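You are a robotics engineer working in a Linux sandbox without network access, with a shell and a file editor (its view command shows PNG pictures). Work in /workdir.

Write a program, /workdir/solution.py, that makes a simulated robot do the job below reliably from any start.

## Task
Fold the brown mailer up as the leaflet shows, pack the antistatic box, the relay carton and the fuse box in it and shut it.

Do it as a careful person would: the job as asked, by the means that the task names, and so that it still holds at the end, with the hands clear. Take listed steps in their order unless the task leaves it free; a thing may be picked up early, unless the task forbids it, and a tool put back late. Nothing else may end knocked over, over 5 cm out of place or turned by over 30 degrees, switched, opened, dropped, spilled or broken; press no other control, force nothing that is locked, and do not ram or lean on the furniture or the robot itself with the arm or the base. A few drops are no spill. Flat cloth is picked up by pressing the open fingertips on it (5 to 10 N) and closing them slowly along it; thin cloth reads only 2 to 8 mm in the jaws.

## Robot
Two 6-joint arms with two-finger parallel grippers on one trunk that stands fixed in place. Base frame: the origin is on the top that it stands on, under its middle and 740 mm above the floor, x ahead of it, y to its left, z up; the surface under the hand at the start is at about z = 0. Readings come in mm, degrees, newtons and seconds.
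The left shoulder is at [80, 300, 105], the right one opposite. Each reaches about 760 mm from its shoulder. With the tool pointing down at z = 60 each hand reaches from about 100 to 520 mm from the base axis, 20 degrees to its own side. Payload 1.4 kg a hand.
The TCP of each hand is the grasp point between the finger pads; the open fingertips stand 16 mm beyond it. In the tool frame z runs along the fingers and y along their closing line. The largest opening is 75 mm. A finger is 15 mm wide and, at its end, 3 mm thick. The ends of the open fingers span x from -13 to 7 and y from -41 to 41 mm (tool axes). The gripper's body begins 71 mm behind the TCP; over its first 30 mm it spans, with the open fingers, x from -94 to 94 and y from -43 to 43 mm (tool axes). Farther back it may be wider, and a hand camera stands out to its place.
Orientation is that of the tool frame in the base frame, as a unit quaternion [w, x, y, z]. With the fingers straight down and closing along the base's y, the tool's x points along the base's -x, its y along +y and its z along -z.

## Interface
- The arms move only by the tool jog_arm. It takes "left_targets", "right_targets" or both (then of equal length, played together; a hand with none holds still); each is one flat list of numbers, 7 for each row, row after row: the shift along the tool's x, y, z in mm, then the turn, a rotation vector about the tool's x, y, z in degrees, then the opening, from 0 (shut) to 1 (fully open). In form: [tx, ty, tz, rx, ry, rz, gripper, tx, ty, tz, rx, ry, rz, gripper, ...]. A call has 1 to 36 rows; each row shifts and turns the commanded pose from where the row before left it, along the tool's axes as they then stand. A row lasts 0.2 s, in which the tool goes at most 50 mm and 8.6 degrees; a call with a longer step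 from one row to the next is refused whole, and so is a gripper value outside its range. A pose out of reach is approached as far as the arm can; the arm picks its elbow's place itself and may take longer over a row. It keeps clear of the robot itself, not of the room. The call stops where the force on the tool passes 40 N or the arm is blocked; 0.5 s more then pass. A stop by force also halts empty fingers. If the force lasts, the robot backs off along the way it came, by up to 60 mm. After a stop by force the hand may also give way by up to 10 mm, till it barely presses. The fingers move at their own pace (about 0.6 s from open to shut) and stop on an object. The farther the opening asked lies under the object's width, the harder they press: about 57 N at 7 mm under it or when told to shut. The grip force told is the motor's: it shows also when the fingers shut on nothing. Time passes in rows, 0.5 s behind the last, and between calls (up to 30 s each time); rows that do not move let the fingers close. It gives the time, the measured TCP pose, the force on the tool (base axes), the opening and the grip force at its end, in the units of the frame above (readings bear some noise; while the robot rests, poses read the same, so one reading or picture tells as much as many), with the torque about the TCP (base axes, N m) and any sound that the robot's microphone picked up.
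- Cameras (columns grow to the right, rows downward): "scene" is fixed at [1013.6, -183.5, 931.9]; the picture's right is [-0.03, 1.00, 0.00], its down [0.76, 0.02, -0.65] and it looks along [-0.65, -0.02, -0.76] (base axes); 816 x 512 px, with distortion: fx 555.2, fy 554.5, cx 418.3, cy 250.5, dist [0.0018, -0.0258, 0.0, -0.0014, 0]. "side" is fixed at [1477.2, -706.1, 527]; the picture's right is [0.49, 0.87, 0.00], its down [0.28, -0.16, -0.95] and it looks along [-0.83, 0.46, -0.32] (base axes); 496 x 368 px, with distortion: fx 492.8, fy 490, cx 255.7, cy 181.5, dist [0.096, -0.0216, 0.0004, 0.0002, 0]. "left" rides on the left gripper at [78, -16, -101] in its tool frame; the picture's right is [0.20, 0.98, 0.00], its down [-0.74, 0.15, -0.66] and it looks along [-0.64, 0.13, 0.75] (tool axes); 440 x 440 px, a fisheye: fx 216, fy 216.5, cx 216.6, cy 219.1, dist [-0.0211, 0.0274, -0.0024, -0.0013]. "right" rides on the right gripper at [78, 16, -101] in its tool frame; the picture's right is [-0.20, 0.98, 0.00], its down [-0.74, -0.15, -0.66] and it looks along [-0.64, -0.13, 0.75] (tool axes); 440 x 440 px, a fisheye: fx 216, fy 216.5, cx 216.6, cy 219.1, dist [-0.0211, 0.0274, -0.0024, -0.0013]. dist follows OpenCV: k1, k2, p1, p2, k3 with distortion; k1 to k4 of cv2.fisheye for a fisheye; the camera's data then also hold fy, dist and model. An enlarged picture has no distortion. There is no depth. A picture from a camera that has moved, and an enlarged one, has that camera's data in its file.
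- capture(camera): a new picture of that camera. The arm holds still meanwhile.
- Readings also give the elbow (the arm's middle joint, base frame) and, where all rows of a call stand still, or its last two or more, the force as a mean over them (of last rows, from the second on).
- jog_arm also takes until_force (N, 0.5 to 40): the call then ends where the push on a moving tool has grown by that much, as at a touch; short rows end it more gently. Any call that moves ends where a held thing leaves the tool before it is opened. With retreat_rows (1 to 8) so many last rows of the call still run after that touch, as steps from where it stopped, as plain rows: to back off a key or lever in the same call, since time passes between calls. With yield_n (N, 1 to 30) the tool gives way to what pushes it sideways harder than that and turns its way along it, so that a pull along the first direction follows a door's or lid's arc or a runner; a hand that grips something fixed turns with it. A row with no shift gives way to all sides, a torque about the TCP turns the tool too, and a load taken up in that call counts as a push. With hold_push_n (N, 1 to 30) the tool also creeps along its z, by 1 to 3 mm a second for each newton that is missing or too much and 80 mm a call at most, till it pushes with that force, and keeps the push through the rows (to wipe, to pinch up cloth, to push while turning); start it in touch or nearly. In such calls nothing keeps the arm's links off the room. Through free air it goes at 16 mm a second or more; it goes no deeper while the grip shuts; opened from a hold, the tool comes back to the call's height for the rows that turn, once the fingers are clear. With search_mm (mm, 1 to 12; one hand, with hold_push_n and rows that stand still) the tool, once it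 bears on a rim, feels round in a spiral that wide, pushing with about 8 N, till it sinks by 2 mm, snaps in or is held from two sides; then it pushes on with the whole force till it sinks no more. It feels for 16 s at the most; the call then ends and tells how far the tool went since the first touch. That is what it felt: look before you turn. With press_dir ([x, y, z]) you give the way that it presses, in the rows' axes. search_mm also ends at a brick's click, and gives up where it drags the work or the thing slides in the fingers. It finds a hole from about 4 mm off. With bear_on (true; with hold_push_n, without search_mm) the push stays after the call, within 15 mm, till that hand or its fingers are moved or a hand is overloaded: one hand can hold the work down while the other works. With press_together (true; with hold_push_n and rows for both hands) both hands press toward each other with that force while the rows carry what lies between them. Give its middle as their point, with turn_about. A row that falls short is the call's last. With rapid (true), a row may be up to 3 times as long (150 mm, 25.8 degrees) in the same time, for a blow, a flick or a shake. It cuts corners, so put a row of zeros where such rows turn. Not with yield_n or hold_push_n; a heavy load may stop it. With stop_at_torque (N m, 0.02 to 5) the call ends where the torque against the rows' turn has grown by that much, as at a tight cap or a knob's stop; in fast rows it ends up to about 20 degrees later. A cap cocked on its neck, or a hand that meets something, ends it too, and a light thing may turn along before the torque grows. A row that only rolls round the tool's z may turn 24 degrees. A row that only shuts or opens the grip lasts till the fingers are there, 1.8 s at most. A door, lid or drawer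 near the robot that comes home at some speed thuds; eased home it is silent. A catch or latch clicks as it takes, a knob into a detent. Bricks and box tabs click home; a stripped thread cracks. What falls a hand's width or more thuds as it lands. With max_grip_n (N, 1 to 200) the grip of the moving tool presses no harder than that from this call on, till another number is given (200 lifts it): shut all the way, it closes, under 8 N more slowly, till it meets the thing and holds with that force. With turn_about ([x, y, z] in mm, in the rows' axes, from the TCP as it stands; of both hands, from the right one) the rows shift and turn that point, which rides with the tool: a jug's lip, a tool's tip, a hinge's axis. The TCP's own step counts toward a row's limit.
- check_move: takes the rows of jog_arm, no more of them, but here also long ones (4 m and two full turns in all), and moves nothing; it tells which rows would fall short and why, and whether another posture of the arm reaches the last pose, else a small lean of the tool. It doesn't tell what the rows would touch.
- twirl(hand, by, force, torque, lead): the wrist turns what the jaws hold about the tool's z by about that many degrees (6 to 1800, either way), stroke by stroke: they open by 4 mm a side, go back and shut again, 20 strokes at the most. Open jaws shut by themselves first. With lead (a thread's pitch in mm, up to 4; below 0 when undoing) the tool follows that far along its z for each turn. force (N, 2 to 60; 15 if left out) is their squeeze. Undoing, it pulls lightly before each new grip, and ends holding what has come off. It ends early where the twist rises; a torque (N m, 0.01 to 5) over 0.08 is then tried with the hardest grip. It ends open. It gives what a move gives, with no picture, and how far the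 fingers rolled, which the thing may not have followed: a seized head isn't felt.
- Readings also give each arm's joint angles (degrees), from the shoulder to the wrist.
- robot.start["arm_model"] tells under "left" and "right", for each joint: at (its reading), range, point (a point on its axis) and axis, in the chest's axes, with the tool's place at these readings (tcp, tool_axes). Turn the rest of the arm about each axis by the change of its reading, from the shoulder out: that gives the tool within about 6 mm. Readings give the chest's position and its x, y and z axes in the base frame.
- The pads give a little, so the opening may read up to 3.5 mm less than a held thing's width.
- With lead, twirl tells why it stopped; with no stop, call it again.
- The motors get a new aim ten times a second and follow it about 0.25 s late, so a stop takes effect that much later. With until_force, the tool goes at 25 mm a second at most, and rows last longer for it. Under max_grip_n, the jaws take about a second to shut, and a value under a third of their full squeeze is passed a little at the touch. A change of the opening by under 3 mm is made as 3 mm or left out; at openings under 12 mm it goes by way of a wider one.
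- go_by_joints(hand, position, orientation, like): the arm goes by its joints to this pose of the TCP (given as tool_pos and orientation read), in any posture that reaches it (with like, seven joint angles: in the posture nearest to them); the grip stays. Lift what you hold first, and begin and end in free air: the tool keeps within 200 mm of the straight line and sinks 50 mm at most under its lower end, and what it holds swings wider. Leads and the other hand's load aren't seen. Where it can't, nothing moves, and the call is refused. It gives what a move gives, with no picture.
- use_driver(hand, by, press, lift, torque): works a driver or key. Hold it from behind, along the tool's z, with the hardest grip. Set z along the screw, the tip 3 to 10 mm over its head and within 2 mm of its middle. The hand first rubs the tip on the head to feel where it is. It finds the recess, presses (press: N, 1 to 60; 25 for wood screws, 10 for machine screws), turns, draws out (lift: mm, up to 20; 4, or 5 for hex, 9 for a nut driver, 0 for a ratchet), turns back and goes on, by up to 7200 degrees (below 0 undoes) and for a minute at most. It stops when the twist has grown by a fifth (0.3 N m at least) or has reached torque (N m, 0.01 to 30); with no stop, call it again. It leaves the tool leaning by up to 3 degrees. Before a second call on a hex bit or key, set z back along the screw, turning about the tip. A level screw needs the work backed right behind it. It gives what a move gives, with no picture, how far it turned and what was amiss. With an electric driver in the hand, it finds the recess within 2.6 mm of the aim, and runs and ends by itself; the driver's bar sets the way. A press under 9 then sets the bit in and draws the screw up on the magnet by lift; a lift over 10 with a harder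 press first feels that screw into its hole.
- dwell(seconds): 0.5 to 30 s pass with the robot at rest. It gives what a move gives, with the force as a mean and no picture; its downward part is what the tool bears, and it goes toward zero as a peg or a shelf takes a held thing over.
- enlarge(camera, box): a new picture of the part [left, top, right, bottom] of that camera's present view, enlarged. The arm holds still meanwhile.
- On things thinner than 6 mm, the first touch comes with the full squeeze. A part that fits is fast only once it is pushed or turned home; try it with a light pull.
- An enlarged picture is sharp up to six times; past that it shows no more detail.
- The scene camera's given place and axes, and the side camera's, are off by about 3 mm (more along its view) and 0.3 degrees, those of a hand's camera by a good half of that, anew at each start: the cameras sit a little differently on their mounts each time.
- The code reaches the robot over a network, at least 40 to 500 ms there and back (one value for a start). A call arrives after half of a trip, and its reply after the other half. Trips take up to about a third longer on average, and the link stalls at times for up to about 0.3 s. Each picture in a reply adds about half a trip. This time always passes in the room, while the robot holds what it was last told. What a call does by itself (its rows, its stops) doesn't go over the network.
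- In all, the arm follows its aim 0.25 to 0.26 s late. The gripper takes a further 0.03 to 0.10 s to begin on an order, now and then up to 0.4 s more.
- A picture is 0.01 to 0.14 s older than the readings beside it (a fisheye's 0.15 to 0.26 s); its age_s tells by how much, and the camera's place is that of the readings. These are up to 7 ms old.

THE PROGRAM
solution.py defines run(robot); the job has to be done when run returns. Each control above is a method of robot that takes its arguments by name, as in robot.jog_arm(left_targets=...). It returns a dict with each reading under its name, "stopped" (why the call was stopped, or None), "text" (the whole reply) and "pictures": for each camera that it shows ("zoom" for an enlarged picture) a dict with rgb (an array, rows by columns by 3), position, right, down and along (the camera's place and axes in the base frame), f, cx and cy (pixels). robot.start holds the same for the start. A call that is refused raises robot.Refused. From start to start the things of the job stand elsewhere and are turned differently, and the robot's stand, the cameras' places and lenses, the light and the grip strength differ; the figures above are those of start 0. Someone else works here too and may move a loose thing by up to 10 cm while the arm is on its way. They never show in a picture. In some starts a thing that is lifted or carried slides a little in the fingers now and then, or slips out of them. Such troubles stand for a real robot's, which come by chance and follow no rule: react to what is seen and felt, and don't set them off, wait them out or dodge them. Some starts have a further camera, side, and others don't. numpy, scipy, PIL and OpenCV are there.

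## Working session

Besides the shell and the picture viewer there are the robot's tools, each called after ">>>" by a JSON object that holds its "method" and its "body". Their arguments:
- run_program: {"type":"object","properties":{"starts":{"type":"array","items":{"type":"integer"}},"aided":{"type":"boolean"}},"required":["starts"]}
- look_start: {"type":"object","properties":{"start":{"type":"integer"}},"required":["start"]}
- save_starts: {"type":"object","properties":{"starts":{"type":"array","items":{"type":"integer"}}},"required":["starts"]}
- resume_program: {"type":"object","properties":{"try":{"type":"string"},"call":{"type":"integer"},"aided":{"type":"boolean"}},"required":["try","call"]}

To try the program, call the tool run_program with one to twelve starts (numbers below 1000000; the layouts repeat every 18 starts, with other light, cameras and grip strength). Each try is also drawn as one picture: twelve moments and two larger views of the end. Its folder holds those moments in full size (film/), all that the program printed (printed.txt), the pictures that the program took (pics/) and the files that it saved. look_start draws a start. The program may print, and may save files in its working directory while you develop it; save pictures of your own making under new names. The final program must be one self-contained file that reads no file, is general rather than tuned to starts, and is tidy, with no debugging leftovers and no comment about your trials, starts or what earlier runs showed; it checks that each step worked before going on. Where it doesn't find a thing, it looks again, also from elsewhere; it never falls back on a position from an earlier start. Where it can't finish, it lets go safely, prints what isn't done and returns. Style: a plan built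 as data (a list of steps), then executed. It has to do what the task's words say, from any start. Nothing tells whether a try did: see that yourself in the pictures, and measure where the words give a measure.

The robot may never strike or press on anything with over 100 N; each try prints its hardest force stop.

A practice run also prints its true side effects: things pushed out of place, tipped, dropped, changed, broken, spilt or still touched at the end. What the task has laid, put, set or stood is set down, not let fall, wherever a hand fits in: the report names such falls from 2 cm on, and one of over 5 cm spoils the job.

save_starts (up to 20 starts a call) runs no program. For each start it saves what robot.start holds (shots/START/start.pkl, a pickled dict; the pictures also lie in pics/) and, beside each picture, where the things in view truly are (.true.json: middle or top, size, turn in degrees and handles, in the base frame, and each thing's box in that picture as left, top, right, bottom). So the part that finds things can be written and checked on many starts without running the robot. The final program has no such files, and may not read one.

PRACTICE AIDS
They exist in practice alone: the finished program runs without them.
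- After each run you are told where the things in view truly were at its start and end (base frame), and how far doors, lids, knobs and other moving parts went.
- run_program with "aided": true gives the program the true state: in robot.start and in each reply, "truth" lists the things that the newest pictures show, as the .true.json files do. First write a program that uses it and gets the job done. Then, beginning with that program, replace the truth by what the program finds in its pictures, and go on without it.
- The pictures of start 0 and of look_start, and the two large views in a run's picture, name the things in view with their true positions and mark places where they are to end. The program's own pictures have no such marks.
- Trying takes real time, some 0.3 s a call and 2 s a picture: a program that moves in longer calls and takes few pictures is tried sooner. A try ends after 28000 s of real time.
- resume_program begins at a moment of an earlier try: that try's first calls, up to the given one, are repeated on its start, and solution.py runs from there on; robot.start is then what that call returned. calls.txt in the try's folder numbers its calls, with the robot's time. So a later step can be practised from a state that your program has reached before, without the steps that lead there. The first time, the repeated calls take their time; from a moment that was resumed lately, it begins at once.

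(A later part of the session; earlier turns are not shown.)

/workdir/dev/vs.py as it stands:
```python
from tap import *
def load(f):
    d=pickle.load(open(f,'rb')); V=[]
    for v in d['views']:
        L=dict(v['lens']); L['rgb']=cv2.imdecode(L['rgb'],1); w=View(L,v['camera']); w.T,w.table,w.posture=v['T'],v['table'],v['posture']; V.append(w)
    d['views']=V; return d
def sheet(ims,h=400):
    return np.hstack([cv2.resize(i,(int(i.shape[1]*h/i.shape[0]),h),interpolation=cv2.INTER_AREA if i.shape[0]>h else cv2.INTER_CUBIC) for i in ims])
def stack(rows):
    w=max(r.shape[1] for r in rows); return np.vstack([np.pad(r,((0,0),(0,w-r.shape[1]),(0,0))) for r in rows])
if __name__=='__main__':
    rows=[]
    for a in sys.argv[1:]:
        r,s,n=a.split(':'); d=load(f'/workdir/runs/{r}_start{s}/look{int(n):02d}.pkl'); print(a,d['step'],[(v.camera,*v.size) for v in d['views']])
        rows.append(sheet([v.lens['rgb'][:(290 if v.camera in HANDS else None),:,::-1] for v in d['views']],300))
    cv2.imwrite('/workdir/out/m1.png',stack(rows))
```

```bash
cd /workdir; for s in 1 13; do awk '/^#12|^#16/{p=1} /^#13|^#17/{p=0} p' runs/062_start$s/out.txt | grep -v 'raise\|slide' | cut -c1-170 | sed 's/ F[0-9.,/-]* / /' ; done; diff <(sed -n '/^def roll_side/,/^def lock_side/p' dev/src_062/fold.py) <(sed -n '/^def roll_side/,/^def lock_side/p' src/fold.py)
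```

```text
#12 roll a side wall over and lock it c288 t=513
   . in c296 r(237,-8,13) e(19,-2,-8) o0.0 g35 t-=3 I-=17 (0.0,0.0,1.0)
   . again c303 r(105,-6,71) e(4,0,-0) o31.9 g0 FE-=104 O-=92 t-=11 I-=21 BE-=106 (0.0,0.0,1.0)
   . over 86 c304 r(107,-6,70) e(-1,-0,-0) o31.9 g0 FE-=103 O-=92 t-=9 I-=21 BE-=104 (0.0,0.0,1.0)
   . over 80 c305 r(104,-6,69) e(0,-0,2) o31.9 g1 FE-=106 O-=92 t-=24 I-=27 BE-=108 (0.0,0.0,1.0)
   . over 71 c306 r(101,-6,60) e(-1,-0,-1) o32.3 g2 FE-=103 O-=92 t-=70 I-=26 BE-=104 (0.0,0.0,1.0)
   . over 60 c307 r(102,-7,61) e(-1,-1,9) o32.3 g1 FE-=103 O-=92 t-=71 I-=26 BE-=104 (0.0,0.0,1.0)
   . over 45 c308 r(103,-6,64) e(3,-0,23) o31.9 g0 FE-=103 O-=92 t-=71 I-=26 BE-=104 (0.0,-1.0,1.0)
   . over 71 c310 r(105,-7,60) e(-2,-1,-1) o32.3 g2 FE-=92 O-=89 t-=74 I-=25 BE-=91 (0.0,-1.0,1.0)
   . over 60 c311 r(102,-7,57) e(-6,-1,5) o32.3 g2 FE-=96 O-=91 t-=79 I-=32 BE-=95 (0.0,-1.0,1.0)
   . over 45 c312 r(96,-9,37) e(-9,-3,-4) o32.3 g1 F=86 FE-=90 O-=90 t-=99 B=86 I-=44 BE-=90 (0.0,-1.0,1.0)
   . in c313 r(93,-9,18) e(-16,-3,-2) o32.3 g2 F=86 FE-=90 O-=90 t-=99 B=86 I-=58 BE-=90 (0.0,-1.0,1.0)
   . shut c315 r(105,-10,20) e(-1,-4,-6) o8.4 g52 F=86 FE-=90 O-=90 t-=64 B=86 I-=116 BE-=90 (0.0,-1.0,1.0)
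  NOTE c317 heard: click, click
   . down c317 r(106,-11,16) e(0,-5,4) o9.1 g15 F=87 FE-=90 O-=90 t-=80 B=87 I-=100 BE-=90 (0.0,-1.0,1.0)
 look18 t=581 M=(362,31,90) moved(0.0,-1.0,1.0) O-=90 t-=80 I-=99 FE-=90 BE-=90
#16 roll a side wall over and lock it c384 t=669
   . in c392 l(232,-9,18) e(15,-3,-2) o0.0 g40 t+=4 I+=23 (0.0,0.0,0.0)
   . again c399 l(98,-6,74) e(-3,0,4) o31.9 g0 O+=5 t+=13 B=88 (0.0,0.0,0.0)
   . over 86 c400 l(97,-4,71) e(-5,2,1) o31.9 g0 O+=5 t+=13 B=88 (0.0,0.0,0.0)
   . over 80 c401 l(95,-2,61) e(-3,4,-6) o31.9 g0 O+=5 t+=13 B=88 (0.0,0.0,0.0)
   . over 71 c402 l(96,-1,54) e(-1,5,-7) o31.9 g0 O+=4 t+=13 B=88 (0.0,0.0,0.0)
   . over 60 c403 l(97,-1,50) e(-1,5,-2) o31.5 g0 O+=3 t+=13 B=88 (0.0,0.0,0.0)
   . over 45 c404 l(96,-1,45) e(2,5,4) o31.9 g0 t+=13 (0.0,0.0,0.0)
   . in c405 l(87,-2,18) e(-14,4,-1) o31.9 g0 FE+=56 t+=13 (0.0,0.0,0.0)
   . shut c407 l(102,-7,28) e(-3,-1,2) o0.0 g40 FE+=54 t+=13 (0.0,0.0,0.0)
   . down c411 l(106,-18,8) e(1,-12,-4) o0.0 g40 F=84 FE+=14 O+=4 t+=14 (0.0,0.0,0.0)
   . top c417 l(112,-9,27) e(6,-3,-44) o0.0 g40 FE+=13 t+=14 (0.0,0.0,0.0)
   . top c418 l(114,-10,17) e(8,-4,-54) o0.0 g41 FE+=14 t+=14 (0.0,0.0,0.0)
 look22 t=740 M=(362,34,90) moved(0.0,0.0,0.0) O+=3 t+=14 I+=13 FE+=14 BE+=75
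   . in c435 l(217,-6,22) e(-1,-0,2) o0.0 g40 t+=17 (0.0,0.0,0.0)
   . again c442 l(101,-5,70) e(-1,1,-1) o31.9 g0 FE+=34 (0.0,0.0,0.0)
   . over 86 c443 l(100,-3,67) e(-3,3,-3) o31.9 g0 FE+=34 (0.0,0.0,0.0)
   . over 80 c444 l(99,-4,53) e(-0,2,-14) o31.9 g0 FE+=34 (0.0,0.0,0.0)
   . over 71 c445 l(104,-4,42) e(6,2,-19) o31.9 g0 FE+=34 (0.0,0.0,0.0)
   . over 60 c446 l(111,-3,33) e(7,3,-19) o31.9 g0 FE+=30 (0.0,0.0,0.0)
   . over 45 c447 l(108,-2,26) e(3,4,-15) o31.9 g0 FE+=30 (0.0,0.0,0.0)
   . in c448 l(102,-3,14) e(-9,3,-5) o31.9 g0 FE+=28 (0.0,0.0,0.0)
   . shut c450 l(106,-5,23) e(0,1,-3) o0.0 g40 FE+=28 (0.0,0.0,0.0)
   . down c454 l(110,-15,7) e(5,-9,-5) o0.0 g40 F=84 (0.0,0.0,0.0)
   . top c461 l(114,-11,29) e(4,-5,-42) o0.0 g40  (1.0,-0.0,0.0)
   . top c462 l(116,-12,17) e(6,-6,-54) o0.0 g40  (1.0,-0.0,0.0)
 look23 t=810 M=(362,35,90) moved(1.0,-0.0,0.0) O+=3 t+=14 I+=12 FE+=12 BE+=75
   . in c479 l(217,-7,24) e(-1,-1,3) o0.0 g35 t+=17 I+=15 (0.0,0.0,0.0)
   . again c486 l(99,-6,71) e(-2,0,-0) o31.9 g0 FE+=32 (0.0,0.0,0.0)
   . over 86 c487 l(98,-3,67) e(-5,3,-4) o31.9 g0 FE+=32 (0.0,0.0,0.0)
   . over 80 c488 l(97,-3,54) e(-2,3,-14) o31.9 g0 FE+=32 (0.0,0.0,0.0)
   . over 71 c489 l(103,-4,42) e(6,2,-19) o31.9 g0 FE+=32 (0.0,0.0,0.0)
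   . over 60 c490 l(109,-2,33) e(6,4,-19) o31.9 g0 FE+=32 (0.0,0.0,0.0)
   . over 45 c491 l(104,-4,28) e(1,2,-13) o31.9 g0 FE+=31 (0.0,0.0,0.0)
   . in c492 l(96,-6,14) e(-12,0,-6) o31.9 g0 FE+=30 (0.0,0.0,0.0)
   . shut c494 l(103,-7,24) e(-2,-1,-2) o0.0 g40 FE+=30 (0.0,0.0,0.0)
   . down c498 l(110,-14,8) e(5,-8,-4) o0.0 g40 F=84 (0.0,-1.0,0.0)
   . top c504 l(116,-9,26) e(6,-3,-45) o0.0 g40  (0.0,-1.0,0.0)
   . top c505 l(118,-10,16) e(8,-4,-55) o0.0 g40  (0.0,-1.0,0.0)
 look24 t=880 M=(363,35,90) moved(0.0,-1.0,0.0) O+=3 t+=14 I+=12 FE+=13 BE+=75
   . in c521 l(214,-6,24) e(-4,0,3) o0.0 g37 FE+=16 t+=18 I+=16 (0.0,0.0,0.0)
   . again c528 l(98,-5,72) e(-3,1,2) o31.9 g0 FE+=32 (0.0,0.0,0.0)
   . over 86 c529 l(96,-3,68) e(-6,3,-2) o31.9 g0 FE+=32 (0.0,0.0,0.0)
   . over 80 c530 l(95,-4,55) e(-4,2,-12) o31.9 g0 FE+=32 (0.0,0.0,0.0)
   . over 71 c531 l(99,-4,42) e(2,2,-19) o31.9 g0 FE+=32 (0.0,0.0,0.0)
   . over 60 c532 l(103,-3,34) e(4,3,-18) o31.9 g0 FE+=32 (0.0,0.0,0.0)
   . over 45 c533 l(94,-4,28) e(-5,2,-13) o31.9 g0 FE+=32 (0.0,0.0,0.0)
   . in c534 l(82,-8,13) e(-21,-2,-6) o31.9 g0 FE+=32 (0.0,0.0,0.0)
   . shut c536 l(100,-6,25) e(-6,-0,-1) o0.0 g40 FE+=32 (0.0,0.0,0.0)
   . down c540 l(106,-14,8) e(0,-8,-4) o0.0 g40 F=84 (0.0,0.0,0.0)
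   . top c546 l(111,-10,28) e(5,-4,-43) o0.0 g40  (0.0,0.0,0.0)
   . top c547 l(112,-12,17) e(7,-6,-54) o0.0 g40  (0.0,0.0,0.0)
 look25 t=950 M=(363,35,90) moved(0.0,0.0,0.0) O+=3 t+=16 I+=14 FE+=13 BE+=75
FAILED roll a side wall over and lock it
#12 roll a side wall over and lock it c257 t=473
   . in c264 l(233,-5,14) e(15,1,-7) o0.0 g39 t+=8 I+=8 (0.0,0.0,-0.0)
   . again c271 l(103,-5,72) e(2,1,2) o32.0 g0 FE+=90 O+=90 t+=14 I+=8 BE+=90 (0.0,0.0,-0.0)
   . over 86 c272 l(104,-6,72) e(-1,0,2) o32.0 g0 FE+=90 O+=90 t+=13 I+=8 BE+=90 (0.0,0.0,-0.0)
   . over 80 c273 l(100,-6,70) e(-2,0,3) o32.2 g1 FE+=94 O+=91 t+=32 I+=12 BE+=94 (0.0,0.0,-0.0)
   . over 71 c274 l(97,-7,62) e(-4,-1,1) o32.2 g2 FE+=92 O+=90 t+=68 I+=13 BE+=92 (0.0,0.0,-0.0)
   . over 60 c275 l(97,-7,58) e(-5,-1,5) o32.2 g2 FE+=92 O+=90 t+=77 I+=26 BE+=93 (0.0,0.0,-0.0)
   . over 45 c276 l(89,-7,41) e(-9,-1,0) o32.2 g1 FE+=90 O+=90 t+=98 I+=36 B=86 BE+=90 (0.0,0.0,-0.0)
   . in c277 l(89,-8,19) e(-13,-2,-1) o32.2 g2 F=86 FE+=90 O+=90 t+=99 I+=58 B=86 BE+=90 (0.0,0.0,-0.0)
   . shut c279 l(100,-9,20) e(-5,-3,-6) o8.3 g51 FE+=90 O+=90 t+=64 I+=116 B=86 BE+=90 (-2.0,-1.0,-0.0)
  NOTE c281 heard: click, click
   . down c281 l(100,-9,16) e(-6,-3,4) o9.2 g19 F=86 FE+=90 O+=90 t+=81 I+=100 B=86 BE+=90 (-2.0,-1.0,-0.0)
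 look16 t=536 M=(359,-38,90) moved(-2.0,-1.0,-0.0) O+=90 t+=80 I+=99 FE+=90 BE+=90
#16 roll a side wall over and lock it c350 t=631
   . in c358 r(219,-5,22) e(1,1,1) o0.0 g40 I-=23 t-=6 O-=6 (0.0,0.0,-0.0)
   . again c365 r(110,-5,72) e(9,1,1) o31.7 g0 FE-=90 I-=25 BE-=90 t-=12 O-=90 B=87 (0.0,0.0,-0.0)
   . over 86 c366 r(113,-6,72) e(1,0,1) o32.2 g0 FE-=90 I-=23 BE-=90 t-=7 O-=90 B=87 (0.0,0.0,-0.0)
   . over 80 c367 r(110,-6,71) e(1,-0,3) o32.2 g1 FE-=90 I-=31 BE-=90 t-=22 O-=90 B=87 (0.0,0.0,-0.0)
   . over 71 c368 r(105,-7,59) e(-2,-1,-2) o32.2 g1 FE-=90 I-=30 BE-=90 t-=76 O-=90 B=87 (0.0,0.0,-0.0)
   . over 60 c369 r(104,-6,49) e(-5,0,-3) o32.2 g2 FE-=90 I-=33 BE-=90 t-=99 O-=90 B=87 (0.0,0.0,-0.0)
   . over 45 c370 r(97,-6,39) e(-8,-0,-2) o32.2 g1 FE-=90 I-=41 BE-=90 t-=99 O-=90 B=87 (0.0,0.0,-0.0)
   . in c371 r(96,-6,18) e(-14,-0,-2) o32.2 g1 FE-=90 I-=59 BE-=90 t-=98 O-=89 B=87 (0.0,0.0,-0.0)
   . shut c373 r(107,-7,20) e(1,-1,-6) o8.5 g48 FE-=90 I-=112 BE-=90 t-=68 O-=90 B=87 (0.0,0.0,-0.0)
  NOTE c375 heard: click, click
   . down c375 r(107,-8,14) e(1,-2,2) o9.2 g14 FE-=90 I-=100 BE-=90 t-=80 O-=90 B=87 (0.0,0.0,-0.0)
 look20 t=694 M=(361,-36,91) moved(0.0,0.0,-0.0) O-=90 t-=80 I-=99 FE-=90 BE-=90
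2,5c2,4
<     """Take the side panel between the fingers and roll its inner wall over into the box."""
<     hand.go(at_side(hand, 190, 62, 72, 32), speed=120, still=2)
<     for angle, tilt in ((52, 72), (70, 68), (86, 65), (100, 62)):
<         hand.go(round_side(hand, angle, 86, tilt, 32), speed=60)
---
>     """Push the panel over near its end, which loads the ears least, while the other finger comes down outside the wall."""
>     hand.go(at_side(hand, 200, 85, 70, 66), speed=120, still=3)
>     hand.go(*[at_side(hand, x, z, tilt, 66, (-1, 0)) for x, z, tilt in ((176, 90, 70), (146, 102, 68), (108, 110, 64))], speed=60)
7,11c6,10
<     shift = np.clip(hand.lag()[0] + 1, 0, 10)    # a wall that is pushed past upright swings the ears into the way
<     roll = ((94, 86, 62, 4, 2), (87, 80, 47, 4, 5), (83, 71, 35, 3, 8), (83, 60, 27, 2, 9), (78, 45, 14, 2, 7))
<     for first in (0, 2, 2):
<         for x, z, tilt, inward, down in roll[first:]:
<             hand.go(at_side(hand, x + shift, z, tilt, 32, (-inward, -down)), speed=50)
---
>     roll = ((90, 108, 57, 66, -2, -1), (73, 100, 47, 66, -2, -2), (62, 86, 33, 66, -1, -3), (57, 69, 20, 66, -0.5, -3.5),
>             (59, 55, 14, 64, 0, -4), (68, 43, 9, 54, 0, -4))
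>     for first, shift in ((0, 0), (2, 6), (2, -6)):
>         for x, z, tilt, opening, *force in roll[first:]:
>             hand.go(at_side(hand, x + shift, z, tilt, opening, force), speed=50)
13d11
<             shift += 0.7 * max(hand.lag()[0], 0) * (z < 85)
16,17c14
<         shift += 3
<         hand.go(at_side(hand, 90 + shift, 80, 35, 32), speed=50, still=2)
---
>         hand.go(at_side(hand, 70, 92, 35, 66), speed=50, still=2)
20c17
<     hand.go(*[at_side(hand, x + shift, z, tilt, 32, (-3, -5)) for x, z, tilt in ((80, 32, 5), (80, 24, 0), (82, 18, -6))], speed=40)
---
>     hand.go(*[at_side(hand, x, z, tilt, opening, (-1, -5)) for x, z, tilt, opening in ((76, 32, 5, 42), (81, 24, 0, 34), (83, 18, -6, 32))], speed=40)
```

```bash
cd /workdir; ls dev; grep -ln "wing" dev/*.py
```

```text
__pycache__
cal1.py
cal2.py
cam.py
core.py
dp.py
dry.py
ed.py
flat.py
geo0.py
gt.py
id1.py
kin.py
lab.py
model.py
montage.py
o.sh
ops.py
rig.py
s1.py
s2.py
s3.py
sim.py
slim.py
src_062
states.pkl
steps.py
t1.py
t10.py
t11.py
t2.py
t20.py
t21.py
t22.py
t23.py
t24.py
t25.py
t3.py
t4.py
t5.py
t6.py
t7.py
t8.py
t9.py
tap.py
vs.py
z.sh
dev/core.py
dev/model.py
dev/s1.py
dev/s2.py
dev/s3.py
dev/sim.py
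dev/steps.py
dev/t1.py
dev/t24.py
dev/t9.py
dev/tap.py
```

```bash
cd /workdir; sed -n '/^def wing/,/^def [a-v]/p' dev/steps.py; sed -n '/^def side/,/^def [a-r,t-z]/p' dev/steps.py | head -70; grep -h -i "wing" runs/04[45]_start*/out.txt runs/05[012]_start*/out.txt | cut -c1-170 | head -50
```

```text
def wing(g,h,L0=-16,top=135,Y=190,r=45,tilt=20,op=9):
    s=SIDE[h]; show=('R' if s>0 else 'L')+'LW L TF BW'; R=axes((-s*cos(tilt),-sin(tilt),0),(0,-1,0)); sg=np.sign(R[2,1]); F=frame('lid',{'back':89,'lid':L0})
    def P(w,op=66,back=3,r=r,N=0,**kw):
        tip=np.array([1.5,sg*(op/2+1.5),16]); n=np.array([-s*sin(w),0,cos(w)])
        return Way(g.M@F@at(np.array([s*(97+r*cos(w)),Y,1.5+r*sin(w)])-back*n,R,tip),op,g.W(F[:3,:3]@n)*N,tip,**kw)
    g.move(**{h:[P(0,back=20,r=85,straight=False),P(0,back=14)]},still=1); g.tell('behind',h,show=show)
    for ws in((0,15),(30,45),(60,75),(90,105),(120,top)):
        g.move(**{h:[P(w,N=2) for w in ws]},speed=60); g.tell(f'wing {ws[-1]}',h,show=show)
    T=P(135).T; g.move(**{h:Way(T)}); g.move(**{h:Way(grip=op)},still=5); g.tell(f'pinch {g.reading[h+"_finger_force"]}',h,show=show); g.look(P=(0,40,130))
    g.move(**{h:Way(grip=66)},still=3)
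    g.move(**{h:[P(110),P(90,back=10),P(70,back=20,r=60)]},speed=100); g.tell('off',h,show=show)
def vee(g,h,L,tau,X=5,tilt=60,a=30,b=30,out=0,more=0,down=0,turn=0,**kw):
def side(g,h,Y=-6,part='abc'):
    s=SIDE[h]; k='R' if s>0 else 'L'; show=' '.join(k+x for x in('OW','WT','IW','FE','BE'))+' FW BW'
    def Wy(x,z,t,op=0,F=(0,0),**kw):
        tip=np.array([1.5,-s*(op/2+1.5),16]); return Way(g.at([s*x,Y,z],ml(s,0,t,90),tip),op,g.W([s*F[0],0,F[1]]),tip,**kw)
    def tell(tag):
        a=g.arm[h]; p=apply(inv(g.M),a.tip(np.array([1.5,-s*(a.opening/2+1.5),16]))); g.tell(f'{tag} B={p[[0,2]]}',h,show=show)
    if 'a' in part:
        g.move(**{h:[Wy(265,60,58,straight=False),Wy(262,7,58)]},still=1); g.settle(h); tell('by')
        g.move(**{h:[Wy(250,4,58),Wy(220,5,58,F=(-1.5,-1))]},speed=50); tell('in')
    if 'b' in part:
        arc=lambda a,r,t,op=0:Wy(108+r*cos(a),1.5+r*sin(a),t,op,F=np.array([-sin(a),cos(a)]))
        g.move(**{h:[arc(a,108,58) for a in(15,30,45,60,75,90,102)]},speed=70); tell('raised')
        g.move(**{h:[Wy(130,100,62),Wy(190,85,70),Wy(190,62,72,32)]},speed=120,still=2); tell('back')
        for a,t in((52,72),(70,68),(86,65),(100,62)):
            g.move(**{h:arc(a,86,t,32)},speed=60); tell(f'again {a}')
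        for x,z,t,D in((94,86,62,2),(87,80,47,5),(83,71,35,8),(83,60,27,9),(78,45,14,7),(80,32,5,5)):
            g.move(**{h:Wy(x,z,t,32,(-5,-D))},speed=50); tell(f'over {z}')
    if 'c' in part:
        a=g.arm[h]; ff=lambda:g.reading[h+'_finger_force']
        g.move(**{h:[Wy(80,24,0,32,(-3,-5)),Wy(82,18,-6,32,(-3,-4))]},speed=40); tell('in')
        for i in range(4):
            g.move(**{h:Way(grip=0 if i%2==0 else max(0.8,a.opening-9))},still=3,squeeze=200); tell(f'shut {ff()}')
            if i==0: g.move(**{h:Wy(104,26,0,0)},speed=40); tell(f'up {ff()}')
            if a.opening<9.6: break
        w=a.opening
        for d in(1.5,2.0,2.6):
            g.move(**{h:Way(grip=w-d)},still=4); print('light',ff())
            if ff()<24: break
        op=a.grip; z=apply(inv(g.M),a.tip())[2]
        g.move(**{h:[Wy(104-op/2,z-2,0,op,(0,-ff())),Wy(104-op/2,12,0,op,(0,-1.5*ff()))]},speed=25,still=2); tell('down')
    g.move(**{h:[Wy(88,20,0,32)]},still=3); g.move(**{h:[Wy(88,100,0,32)]}); tell('off')
def slide(g,M1,pts,N=9):
    R={h:g.M[:3,:3]@ml(SIDE[h],0,20,0) for h in HANDS}; M0=g.M
    T=lambda h,M,z=3,d=0:at(apply(M,[*pts[h],z])+d,R[h])
    g.move(**{h:[Way(T(h,M0,100),0,straight=False),T(h,M0,15)] for h in HANDS},still=1)
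    g.move(**{h:[T(h,M0),Way(T(h,M0),force=-N*UP)] for h in HANDS},speed=50,still=1)
    off={h:(g.arm[h].tip()-apply(M0,[*pts[h],3]))*[1,1,0] for h in HANDS}
    u={h:unit(apply(M1,[*pts[h],0])-apply(M0,[*pts[h],0])) for h in HANDS}
    g.move(**{h:[Way(T(h,blend(M0,M1,s),3,off[h]),force=0.35*N*u[h]-N*UP) for s in(0.02,.25,.5,.75,1)] for h in HANDS},speed=60,still=1)
    d={h:0 for h in HANDS}
    for i in range(3):
        e={h:(apply(M1,[*pts[h],3])+off[h]-g.arm[h].tip())*[1,1,0] for h in HANDS}; g.tell('slide',*HANDS)
        if max(np.linalg.norm(e[h]) for h in HANDS)<4: break
        d={h:d[h]+e[h] for h in HANDS}; g.move(**{h:Way(T(h,M1,3,off[h]+d[h]),force=0.35*N*u[h]-N*UP) for h in HANDS},speed=40,still=1)
    cur={h:g.arm[h].true() for h in HANDS}
    g.move(**{h:[Way(cur[h],force=-N*UP),cur[h],pose([0,0,90])@cur[h]] for h in HANDS},speed=80); g.refresh(); print('slid',g.box)
def tuck(g,h,L0=-16,top=115):
wing 15 t=445 | l (141,105,118) e(0,-3,3) P(-0.9,-0.8,-0.1) o66 | RLW=11 L=-12 BW=90 box(0,0,2) 0
wing 45 t=446 | l (131,90,121) e(0,2,0) P(-3.3,-1.3,-0.2) o66 | RLW=32 L=-10 BW=90 box(0,0,2) 0
wing 75 t=447 | l (113,82,123) e(2,6,-2) P(-6.0,-1.8,-1.1) o66 | RLW=64 L=-10 BW=90 box(0,0,2) 0
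wing 105 t=448 | l (90,80,124) e(1,6,-2) P(-5.6,-0.6,-1.5) o66 | RLW=110 L=-11 TF=57 BW=90 box(0,0,2) 0
wing 135 t=449 | l (68,91,120) e(0,7,-3) P(-3.2,0.4,-1.0) o66 | RLW=141 L=-19 TF=57 BW=89 box(0,0,2) 0
wing 15 t=445 | l (143,107,118) e(1,-2,3) P(-2.3,-1.5,-0.5) o66 | RLW=12 L=-13 BW=89 box(0,0,2) 0
wing 45 t=446 | l (132,90,122) e(1,2,1) P(-4.6,-2.4,-1.2) o66 | RLW=32 L=-10 BW=90 box(0,0,2) 0
wing 75 t=447 | l (114,81,123) e(2,5,-2) P(-5.3,-1.3,-1.0) o66 | RLW=64 L=-10 BW=90 box(0,0,2) 0
wing 105 t=448 | l (90,80,124) e(1,5,-1) P(-5.4,-0.5,-1.0) o66 | RLW=110 L=-11 TF=57 BW=90 box(0,0,2) 0
wing 135 t=450 | l (68,90,120) e(0,6,-3) P(-2.4,0.9,-0.7) o66 | RLW=140 L=-18 TF=57 BW=89 box(0,0,2) 0
wing 15 t=472 | r (-141,105,118) e(-2,-4,3) P(1.7,-2.0,-1.4) o66 | LLW=6 BW=90 box(0,0,2) 0
wing 45 t=474 | r (-134,87,121) e(-3,-1,0) P(3.8,-2.4,-1.5) o66 | LLW=30 BW=90 box(0,0,2) 0
wing 75 t=475 | r (-115,75,124) e(-3,-1,-1) P(4.2,-1.7,-1.2) o66 | LLW=64 BW=90 box(0,0,2) 0
wing 105 t=476 | r (-90,75,126) e(-2,0,0) P(4.4,-1.0,-1.7) o66 | LLW=104 L=-12 BW=90 box(0,0,2) 0
wing 135 t=478 | r (-68,86,123) e(-0,2,1) P(2.7,0.2,-1.7) o66 | LLW=136 L=-18 TF=57 BW=90 box(0,0,2) 0
```

```bash
cd /workdir; export OMP_NUM_THREADS=1 OPENBLAS_NUM_THREADS=1; cat dev/t21.py | head -50; ls runs/062_start13/*.pkl | tr '\n' ' ' | sed 's#runs/062_start13/##g'; python3 - <<'E'
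import sys; sys.path.insert(0,'dev')
from tap import *
for f in sorted(glob.glob('runs/062_start13/look*.pkl'))+sorted(glob.glob('runs/063_start13/look*.pkl')):
    d=pickle.load(open(f,'rb'))
    if d['kind']=='look': print(f[5:],d['step'][:20],'lid',d['A'].get('lid'),'lid' in d['fresh'],'back',d['A'].get('back'),'back' in d['fresh'],'W',d['A'].get('wing+'),d['A'].get('wing-'))
E
```

```text
"""offline test of the tracker: t21.py RUN:START[:N,N] ..."""
from vs import *
def overlay(v,T,M,A,z=2):
    im=cv2.resize(v.lens['rgb'][...,::-1].copy(),None,fx=z,fy=z,interpolation=cv2.INTER_CUBIC)
    c=Contour(v,inv(M)@T,frames(A),MOVES['base'])
    for p,o in zip(v.project(c.points,c.T),c.support()): cv2.circle(im,tuple(int(x) for x in (p+.5)*z-.5),1,(0,0,255) if o<-.2 else (0,255,0) if o>.3 else (255,255,0),-1)
    return im
_c={}
def job_of(r,s,d):
    k=(r,s,1 if d['step'].startswith(('slide the blank','set the')) else 3)
    if k not in _c:
        _c.clear(); fs=sorted(glob.glob(f'/workdir/runs/{r}_start{s}/step*.pkl')); f=f'/workdir/runs/{r}_start{s}/step{k[2]:02d}.pkl'
        _c[k]=pickle.load(open(f if f in fs else fs[0],'rb')); _c[k].eyes.sightings=[]
    return _c[k]
if __name__=='__main__':
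  rows=[]; quiet='q' in sys.argv; noside='n' in sys.argv; chain='c' in sys.argv
  for a in [a for a in sys.argv[1:] if ':' in a]:
    r,s,*ns=a.split(':'); last=None
    for f in sorted(glob.glob(f'/workdir/runs/{r}_start{s}/look*.pkl')):
        n=int(f[-6:-4])
        if ns and str(n) not in ns[0].split(','): continue
        d=load(f)
        if d['kind']!='look': continue
        j=job_of(r,s,d); V=[v for v in d['views'] if not(noside and v.camera=='side')]
        for v in V:
            if v.camera in HANDS: v.T=j.eyes.true_place(v,j.eyes.errors[v.camera])
        t0=time.process_time(); t=track(j.eyes,V,d['M'],last if chain and last else d['angles'],d.get('expected',{})); q=t.share; dt=time.process_time()-t0; last=t.angles
        tips=''
        for h in HANDS:
            arm=j.rig.arm[h]; qq=d['q'][h][0]+j.eyes.errors[h][6:]
            tips+=' '+h[0]+'('+f0(apply(inv(t.M)@arm.fk(qq+t.errors[h]),TIP)-apply(inv(d['true'])@arm.fk(qq),TIP))+')'
        bad=[c for c in CREASES if abs(t.angles[c]-d['A'].get(c,0))>(6 if quiet else 3.5)]
        if not quiet or bad or q<0.6:
            print(f"{r}:{s}:{n} {d['step'][:14]:14} q{q:.2f} {dt:.1f}s {j.off(d['true'],t.M)}{tips}",*[f"{short(c)}={t.angles[c]:.0f}[{d['A'].get(c,0):.0f}{'' if c in d['fresh'] else '?'}]" for c in bad])
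        if ns: rows.append(sheet([overlay(v,T,t.M,t.angles,2)[:(560 if v.camera in HANDS else None)] for v,T in zip(V[:3],t.places)],400))
  if rows: cv2.imwrite('/workdir/out/m1.png',stack(rows))
look01.pkl look02.pkl look03.pkl look04.pkl look05.pkl look06.pkl look07.pkl look08.pkl look09.pkl look10.pkl look11.pkl look12.pkl look13.pkl look14.pkl look15.pkl look16.pkl look17.pkl look18.pkl look19.pkl look20.pkl look21.pkl look22.pkl look23.pkl look24.pkl look25.pkl look26.pkl look27.pkl look28.pkl look29.pkl look30.pkl look31.pkl step00.pkl step01.pkl step02.pkl step03.pkl step04.pkl step05.pkl step06.pkl step07.pkl step08.pkl step09.pkl step10.pkl step11.pkl step12.pkl step13.pkl step14.pkl step15.pkl step16.pkl step17.pkl step18.pkl step19.pkl step20.pkl 062_start13/look04.pkl slide the blank in f lid -0.0 True back 0.0 True W None 0.2
062_start13/look05.pkl slide the blank in f lid -0.0 False back 0.0 False W None 0.2
062_start13/look07.pkl pry up a lid wing lid 0.0 True back -0.1 True W 28.6 0.2
062_start13/look08.pkl raise the back wall lid -23.1 True back 83.3 True W 6.0 0.2
062_start13/look09.pkl draw the mailer near lid -21.2 True back 83.3 False W 5.9 0.2
062_start13/look10.pkl pry up the front wal lid -21.2 True back 82.2 True W 5.8 0.2
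062_start13/look11.pkl pry up the front wal lid -21.5 True back 81.8 True W 5.8 0.2
062_start13/look12.pkl raise the front wall lid -21.7 True back 83.1 True W 5.8 0.2
062_start13/look13.pkl push the mailer out lid -21.7 False back 83.1 False W 5.7 0.2
062_start13/look14.pkl fold a back ear in lid -21.4 True back 82.2 True W 5.7 0.2
062_start13/look15.pkl fold a front ear in lid -21.4 True back 82.2 True W 5.7 0.2
062_start13/look16.pkl roll a side wall ove lid -22.7 True back 87.5 True W 5.6 0.2
062_start13/look17.pkl fold a back ear in lid -22.6 True back 91.1 True W 5.6 0.2
062_start13/look18.pkl fold a front ear in lid -22.6 True back 91.0 True W 5.6 0.2
062_start13/look19.pkl pry up a side panel lid -22.6 False back 91.0 False W 5.6 0.2
062_start13/look20.pkl roll a side wall ove lid -22.3 True back 89.0 True W 5.5 0.1
062_start13/look22.pkl pack the antistatic  lid -22.3 True back 89.0 True W 5.5 0.1
062_start13/look24.pkl pack the relay carto lid -22.3 True back 89.1 True W 5.5 0.1
062_start13/look26.pkl pack the fuse box lid -22.3 True back 89.1 True W 5.5 0.1
062_start13/look27.pkl crease a lid wing lid -17.2 True back 90.0 True W 5.5 1.5
062_start13/look28.pkl crease a lid wing lid -17.7 True back 90.0 False W 5.5 1.4
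062_start13/look29.pkl crease a lid wing lid -17.3 True back 90.3 True W 5.5 1.5
062_start13/look30.pkl crease a lid wing lid -17.7 True back 90.3 False W 5.5 1.4
062_start13/look31.pkl crease a lid wing lid -17.3 True back 90.4 True W 5.5 1.5
063_start13/look27.pkl crease a lid wing lid 3.0 True back 91.1 True W 0.6 1.4
063_start13/look28.pkl crease a lid wing lid 4.7 True back 90.9 True W -1.0 15.8
063_start13/look29.pkl crease a lid wing lid 4.7 True back 90.9 False W -1.0 15.8
063_start13/look30.pkl crease a lid wing lid 2.0 True back 90.8 True W -1.0 92.4
063_start13/look31.pkl crease the tuck flap lid 5.0 True back 89.6 True W -0.9 92.4
063_start13/look32.pkl crease a lid wing lid 11.9 True back 91.0 True W 8.8 92.5
063_start13/look33.pkl crease a lid wing lid 12.0 True back 90.7 True W 9.1 92.0
063_start13/look34.pkl crease a lid wing lid 12.5 True back 90.5 True W 9.6 92.5
```

```bash
cd /workdir; awk '/^#20/{p=1} p' runs/062_start13/out.txt | cut -c1-170 | head -24; grep -n "wing\|lid" runs/063_start13/printed.txt | head; ls runs/063_start13 runs/063_start13/film; cat dev/model.py | head -70
```

```text
#20 crease a lid wing c466 t=817
   . wing 15 c473 r(142,105,114) e(2,-8,4) o66.0 g0 F142.9,75.1,128.3/140.3,134.6,99.8 L=-18 (-0.2,-6.0,3.0)
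   . wing 45 c474 r(131,88,123) e(-0,-6,4) o66.0 g0 F131.1,57.9,137.2/130.6,117.5,108.8 L=-17 (6.4,-16.2,7.0)
   . wing 75 c475 r(109,82,129) e(-2,-1,5) o66.0 g0 F109.4,51.4,142.1/109.5,111.7,115.2 L=-16 (10.2,-22.4,9.0)
   . wing 105 c476 r(85,84,127) e(-3,4,3) o66.0 g0 F85.1,54.0,139.6/85.5,114.9,114.2 L=-16 (11.2,-24.4,10.0)
   . wing 135 c477 r(65,97,120) e(-2,7,-0) o66.0 g0 F64.5,66.7,132.2/66.1,128.0,108.0 L=-17 (11.1,-25.4,11.0)
   . pinch c479 r(68,89,121) e(0,-1,1) o8.5 g0 L=-17 (11.1,-25.4,11.0)
 look27 t=855 M=(387,-24,102) moved(10.1,-26.4,11.0) W-=2
   . slide [105 -25  71] [-105  -25   71] [6.1 4.9 0. ] [-2.   2.6  0. ] z [np.float64(68.0), np.float64(71.0)] c491  (-8.4,34.8,-10.0)
   . slide [105 -25  71] [-105  -25   71] [4.5 3.  0. ] [-1.8  2.3  0. ] z [np.float64(68.0), np.float64(71.0)] c492  (-8.4,34.8,-10.0)
   . slide [105 -25  71] [-105  -25   71] [4.4 2.6 0. ] [-1.7  2.2  0. ] z [np.float64(68.0), np.float64(71.0)] c493  (-8.4,34.8,-10.0)
 look28 t=875 M=(355,-40,92) moved(-5.0,4.2,1.6)
   . wing 15 c507 r(141,100,119) e(2,-9,4) o66.0 g0 F142.7,69.1,130.3/138.6,130.9,107.5  (-0.3,-6.0,3.0)
   . wing 45 c508 r(130,85,125) e(-0,-5,4) o66.0 g0 F130.6,53.5,136.1/128.9,115.6,113.8 L=-14 (5.2,-15.3,7.0)
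   . wing 75 c509 r(111,76,128) e(-0,-1,3) o66.0 g0 F111.2,44.2,138.7/111.2,106.8,117.7  (7.8,-23.4,11.0)
   . wing 105 c510 r(86,80,128) e(-2,4,3) o66.0 g0 F86.1,48.3,137.5/86.4,111.4,118.1  (9.6,-26.5,12.0)
   . wing 135 c511 r(67,93,123) e(-1,7,1) o66.0 g0 F66.5,61.0,132.3/67.1,124.3,113.7  (13.7,-25.8,10.0)
   . pinch c513 r(69,86,122) e(1,1,0) o8.3 g0  (14.6,-26.8,10.0)
 look29 t=912 M=(383,-25,104) moved(13.5,-28.7,12.0) W-=2
   . slide [105 -25  71] [-105  -25   71] [3.2 5.3 0. ] [-3.5  1.8  0. ] z [np.float64(68.0), np.float64(72.0)] c525  (-8.0,28.0,-12.0)
   . slide [105 -25  71] [-105  -25   71] [1.7 3.7 0. ] [-2.9  1.5  0. ] z [np.float64(68.0), np.float64(71.0)] c526  (-8.0,28.0,-12.0)
   . slide [105 -25  71] [-105  -25   71] [1.5 3.2 0. ] [-2.7  1.4  0. ] z [np.float64(68.0), np.float64(71.0)] c527  (-8.0,28.0,-12.0)
 look30 t=931 M=(358,-40,92) moved(-5.0,1.0,1.5)
   . wing 15 c541 r(140,101,119) e(1,-8,4) o66.0 g0 F141.9,70.0,129.7/137.5,132.0,107.4  (-0.4,-7.0,3.0)
runs/063_start13:
calls.txt
film
film.png
look27.pkl
look28.pkl
look29.pkl
look30.pkl
look31.pkl
look32.pkl
look33.pkl
look34.pkl
out.txt
pics
printed.txt
solution.py
step20.pkl
step21.pkl
step22.pkl

runs/063_start13/film:
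00_0s.png
01_48s.png
02_87s.png
03_131s.png
04_209s.png
05_292s.png
06_362s.png
07_498s.png
08_690s.png
09_850s.png
10_994s.png
11_1111s.png
import numpy as np, cv2, pickle
from kin import *
from flat import arc
np.set_printoptions(suppress=True,precision=1,linewidth=200)
AM=pickle.load(open('/workdir/shots/0/start.pkl','rb'))['arm_model']; CH={h:Chain(AM[h]) for h in('left','right')}
def mir(p): p=np.array(p,float); return np.vstack([p,p[::-1]*[-1,1]])
def miry(p): p=np.array(p,float); return np.vstack([p,p[::-1]*[1,-1]])
PAN={'base':(None,None,None,mir([(108.3,-66.6),(108.3,66.6)])),
 'front':('base',(0,-66.6),(0,-1),mir([*arc((0,-134),11,90,0,3),(105,-134),(105,-66.6)])),
 'back':('base',(0,66.6),(0,1),mir([(105,66.6),(105,134.6)])),
 'lid':('back',(0,134.6),(0,1),mir([(97,134.6),(97,263.5)])),
 'tuck':('lid',(0,263.5),(0,1),mir([(92.8,263.5),*arc((70.8,303.5),22,0,90,4)]))}
for s,k in((1,'+'),(-1,'-')):
    m=np.array([s,1])
    PAN['outer'+k]=('base',(108.3*s,0),(s,0),miry([(108.3,68),(176.3,68)])*m)
    PAN['top'+k]=('outer'+k,(176.3*s,0),(s,0),miry([(176.3,63.6),(183,63.6)])*m)
    PAN['inner'+k]=('top'+k,(183*s,0),(s,0),miry([(183,63.6),(248,60)])*m)
    PAN['fear'+k]=('front',(105*s,0),(s,0),np.array([(105,-69.5),(105,-132.5),(142,-130),(166,-117),(166,-70)])*m)
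    PAN['bear'+k]=('back',(105*s,0),(s,0),np.array([(105,69.5),(105,132.5),(142,130),(166,117),(166,70)])*m)
    PAN['wing'+k]=('lid',(97*s,0),(s,0),np.array([(97,135),(112,140),(124,148),(140,165),(155.4,190),(155.4,236),(97,257)])*m)
def frame(n,A):
    par,h,d,_=PAN[n]
    if par is None: return np.eye(4)
    p=np.array([*h,1.5]); R=rot(np.cross([*d,0],[0,0,1])*A.get(n,0)); return frame(par,A)@pose(p-R@p,R)
def tf(T,P): return np.asarray(P,float)@T[:3,:3].T+T[:3,3]
def _pts(poly,step=7):
    lo,hi=poly.min(0),poly.max(0); X,Y=np.meshgrid(np.arange(lo[0],hi[0],step),np.arange(lo[1],hi[1],step)); P=np.c_[X.ravel(),Y.ravel()]
    P=[p for p in P if cv2.pointPolygonTest(poly.astype(np.float32),tuple(map(float,p)),False)>=0]
    for a,b in zip(poly,np.roll(poly,-1,0)): P+=list(np.linspace(a,b,int(np.linalg.norm(b-a)/3)+2))
    P=np.array(P); return np.c_[P,np.full(len(P),1.5)]
PTS={n:_pts(PAN[n][3]) for n in PAN}
from scipy.spatial import ConvexHull
class Hull:
    def __init__(s,V):
        s.V=np.array(V,float); h=ConvexHull(s.V); s.E=np.unique(np.round(h.equations,5),axis=0); s.F=h.simplices
        ed={tuple(sorted((f[i],f[(i+1)%3]))) for f in s.F for i in range(3)}
        s.P=np.vstack([np.linspace(s.V[a],s.V[b],int(np.linalg.norm(s.V[a]-s.V[b])/14)+2) for a,b in ed])
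    def d(s,P): return (P@s.E[:,:3].T+s.E[:,3]).max(1)
def boxv(lo,hi): return [(x,y,z) for x in(lo[0],hi[0]) for y in(lo[1],hi[1]) for z in(lo[2],hi[2])]
def cyl(a,b,r):
    a,b=np.array(a,float),np.array(b,float); z=(b-a)/np.linalg.norm(b-a); x=np.cross(z,[.3,.5,.8]); x/=np.linalg.norm(x); y=np.cross(z,x)
    return [c+r*(np.cos(t)*x+np.sin(t)*y) for c in(a,b) for t in np.arange(8)*np.pi/4]
FT=Hull([(x,y,z) for xs,z,t in(((-4,7),16,3),((-27,7),-10,7)) for x in xs for y in(0,t)])
FU=Hull([(x,y,z) for xs,z,t in(((-27,7),-10,7),((-45,7),-30,14),((-68,7),-47,21),((-93,7),-56,24),((-93,7),-66,28)) for x in xs for y in(0,t)])
RAIL=Hull(boxv((-95,-43,-90),(7,43,-66))); MOT=Hull(cyl((-44,0,-90),(-44,0,-145),31))
CAM={h:Hull(boxv((72,s*18-15,-124),(100,s*18+15,-94))+boxv((-20,-12,-140),(-15,12,-125))) for h,s in(('left',-1),('right',1))}
def _link(h):
    c=CH[h]; p=c.pt; a=c.ax
    return [(Hull(cyl(p[4]-a[4]*75,p[4]+a[4]*50,33)),4),(Hull(cyl(p[3]-a[3]*42,p[3]+a[3]*42,33)),3),(Hull(cyl(p[2]+[60,0,50],p[3],30)),3),(Hull(cyl(p[2]-a[2]*45,p[2]+a[2]*45,38)),2),(Hull(cyl(p[1],p[2],32)),2),(Hull(cyl(p[0]*[1,1,0],p[0]*[1,1,0]+[0,0,140],52)),0)]
LINK={h:_link(h) for h in CH}
def parts(h,q,op):
    c=CH[h]; T=c.fk(q); fl=np.diag([1.,-1,1,1]); o=pose((0,op/2,0))
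    L=[('tipP',FT,T@o),('tipM',FT,T@fl@o),('finger',FU,T@o),('finger',FU,T@fl@o),('rail',RAIL,T),('motor',MOT,T),('cam',CAM[h],T)]
    for i,(H,k) in enumerate(LINK[h]):
        qq=c.at.copy(); qq[:k]=q[:k]; L.append((('wrist','pitch','fore','elbow','upper','foot')[i],H,c.fk(qq)@inv(c.T0)))
    return L
MAST=[('mast',Hull(cyl((0,0,0),(0,0,60),50)),np.eye(4)),('pole',Hull(cyl((0,0,0),(0,0,700),20)),np.eye(4))]
def sd(L,P,skip=()):
    best=(1e9,'')
    for n,H,T in L:
        if n in skip: continue
        d=H.d(tf(np.linalg.inv(T),P)).min()
        if d<best[0]: best=(d,n)
    return best
def cloud(L,skip=()): return np.vstack([tf(T,H.P) for n,H,T in L if n not in skip])
def gap(L1,L2):
    a=sd(L1,cloud(L2)); b=sd(L2,cloud(L1)); return round(min(a[0],b[0])),a[1]+'/'+b[1]
def card(L,M,A,skip=('tipP','tipM'),names=None):
    r=[(*sd(L,tf(M@frame(n,A),PTS[n]),skip+('foot',)),n) for n in names or PAN]; d,a,b=min(r); return round(d-1.5),a+'/'+b
def floor(L): d,n=min((tf(T,H.V)[:,2].min(),n) for n,H,T in L if n not in('tipP','tipM','foot','finger')); return round(d),n
```

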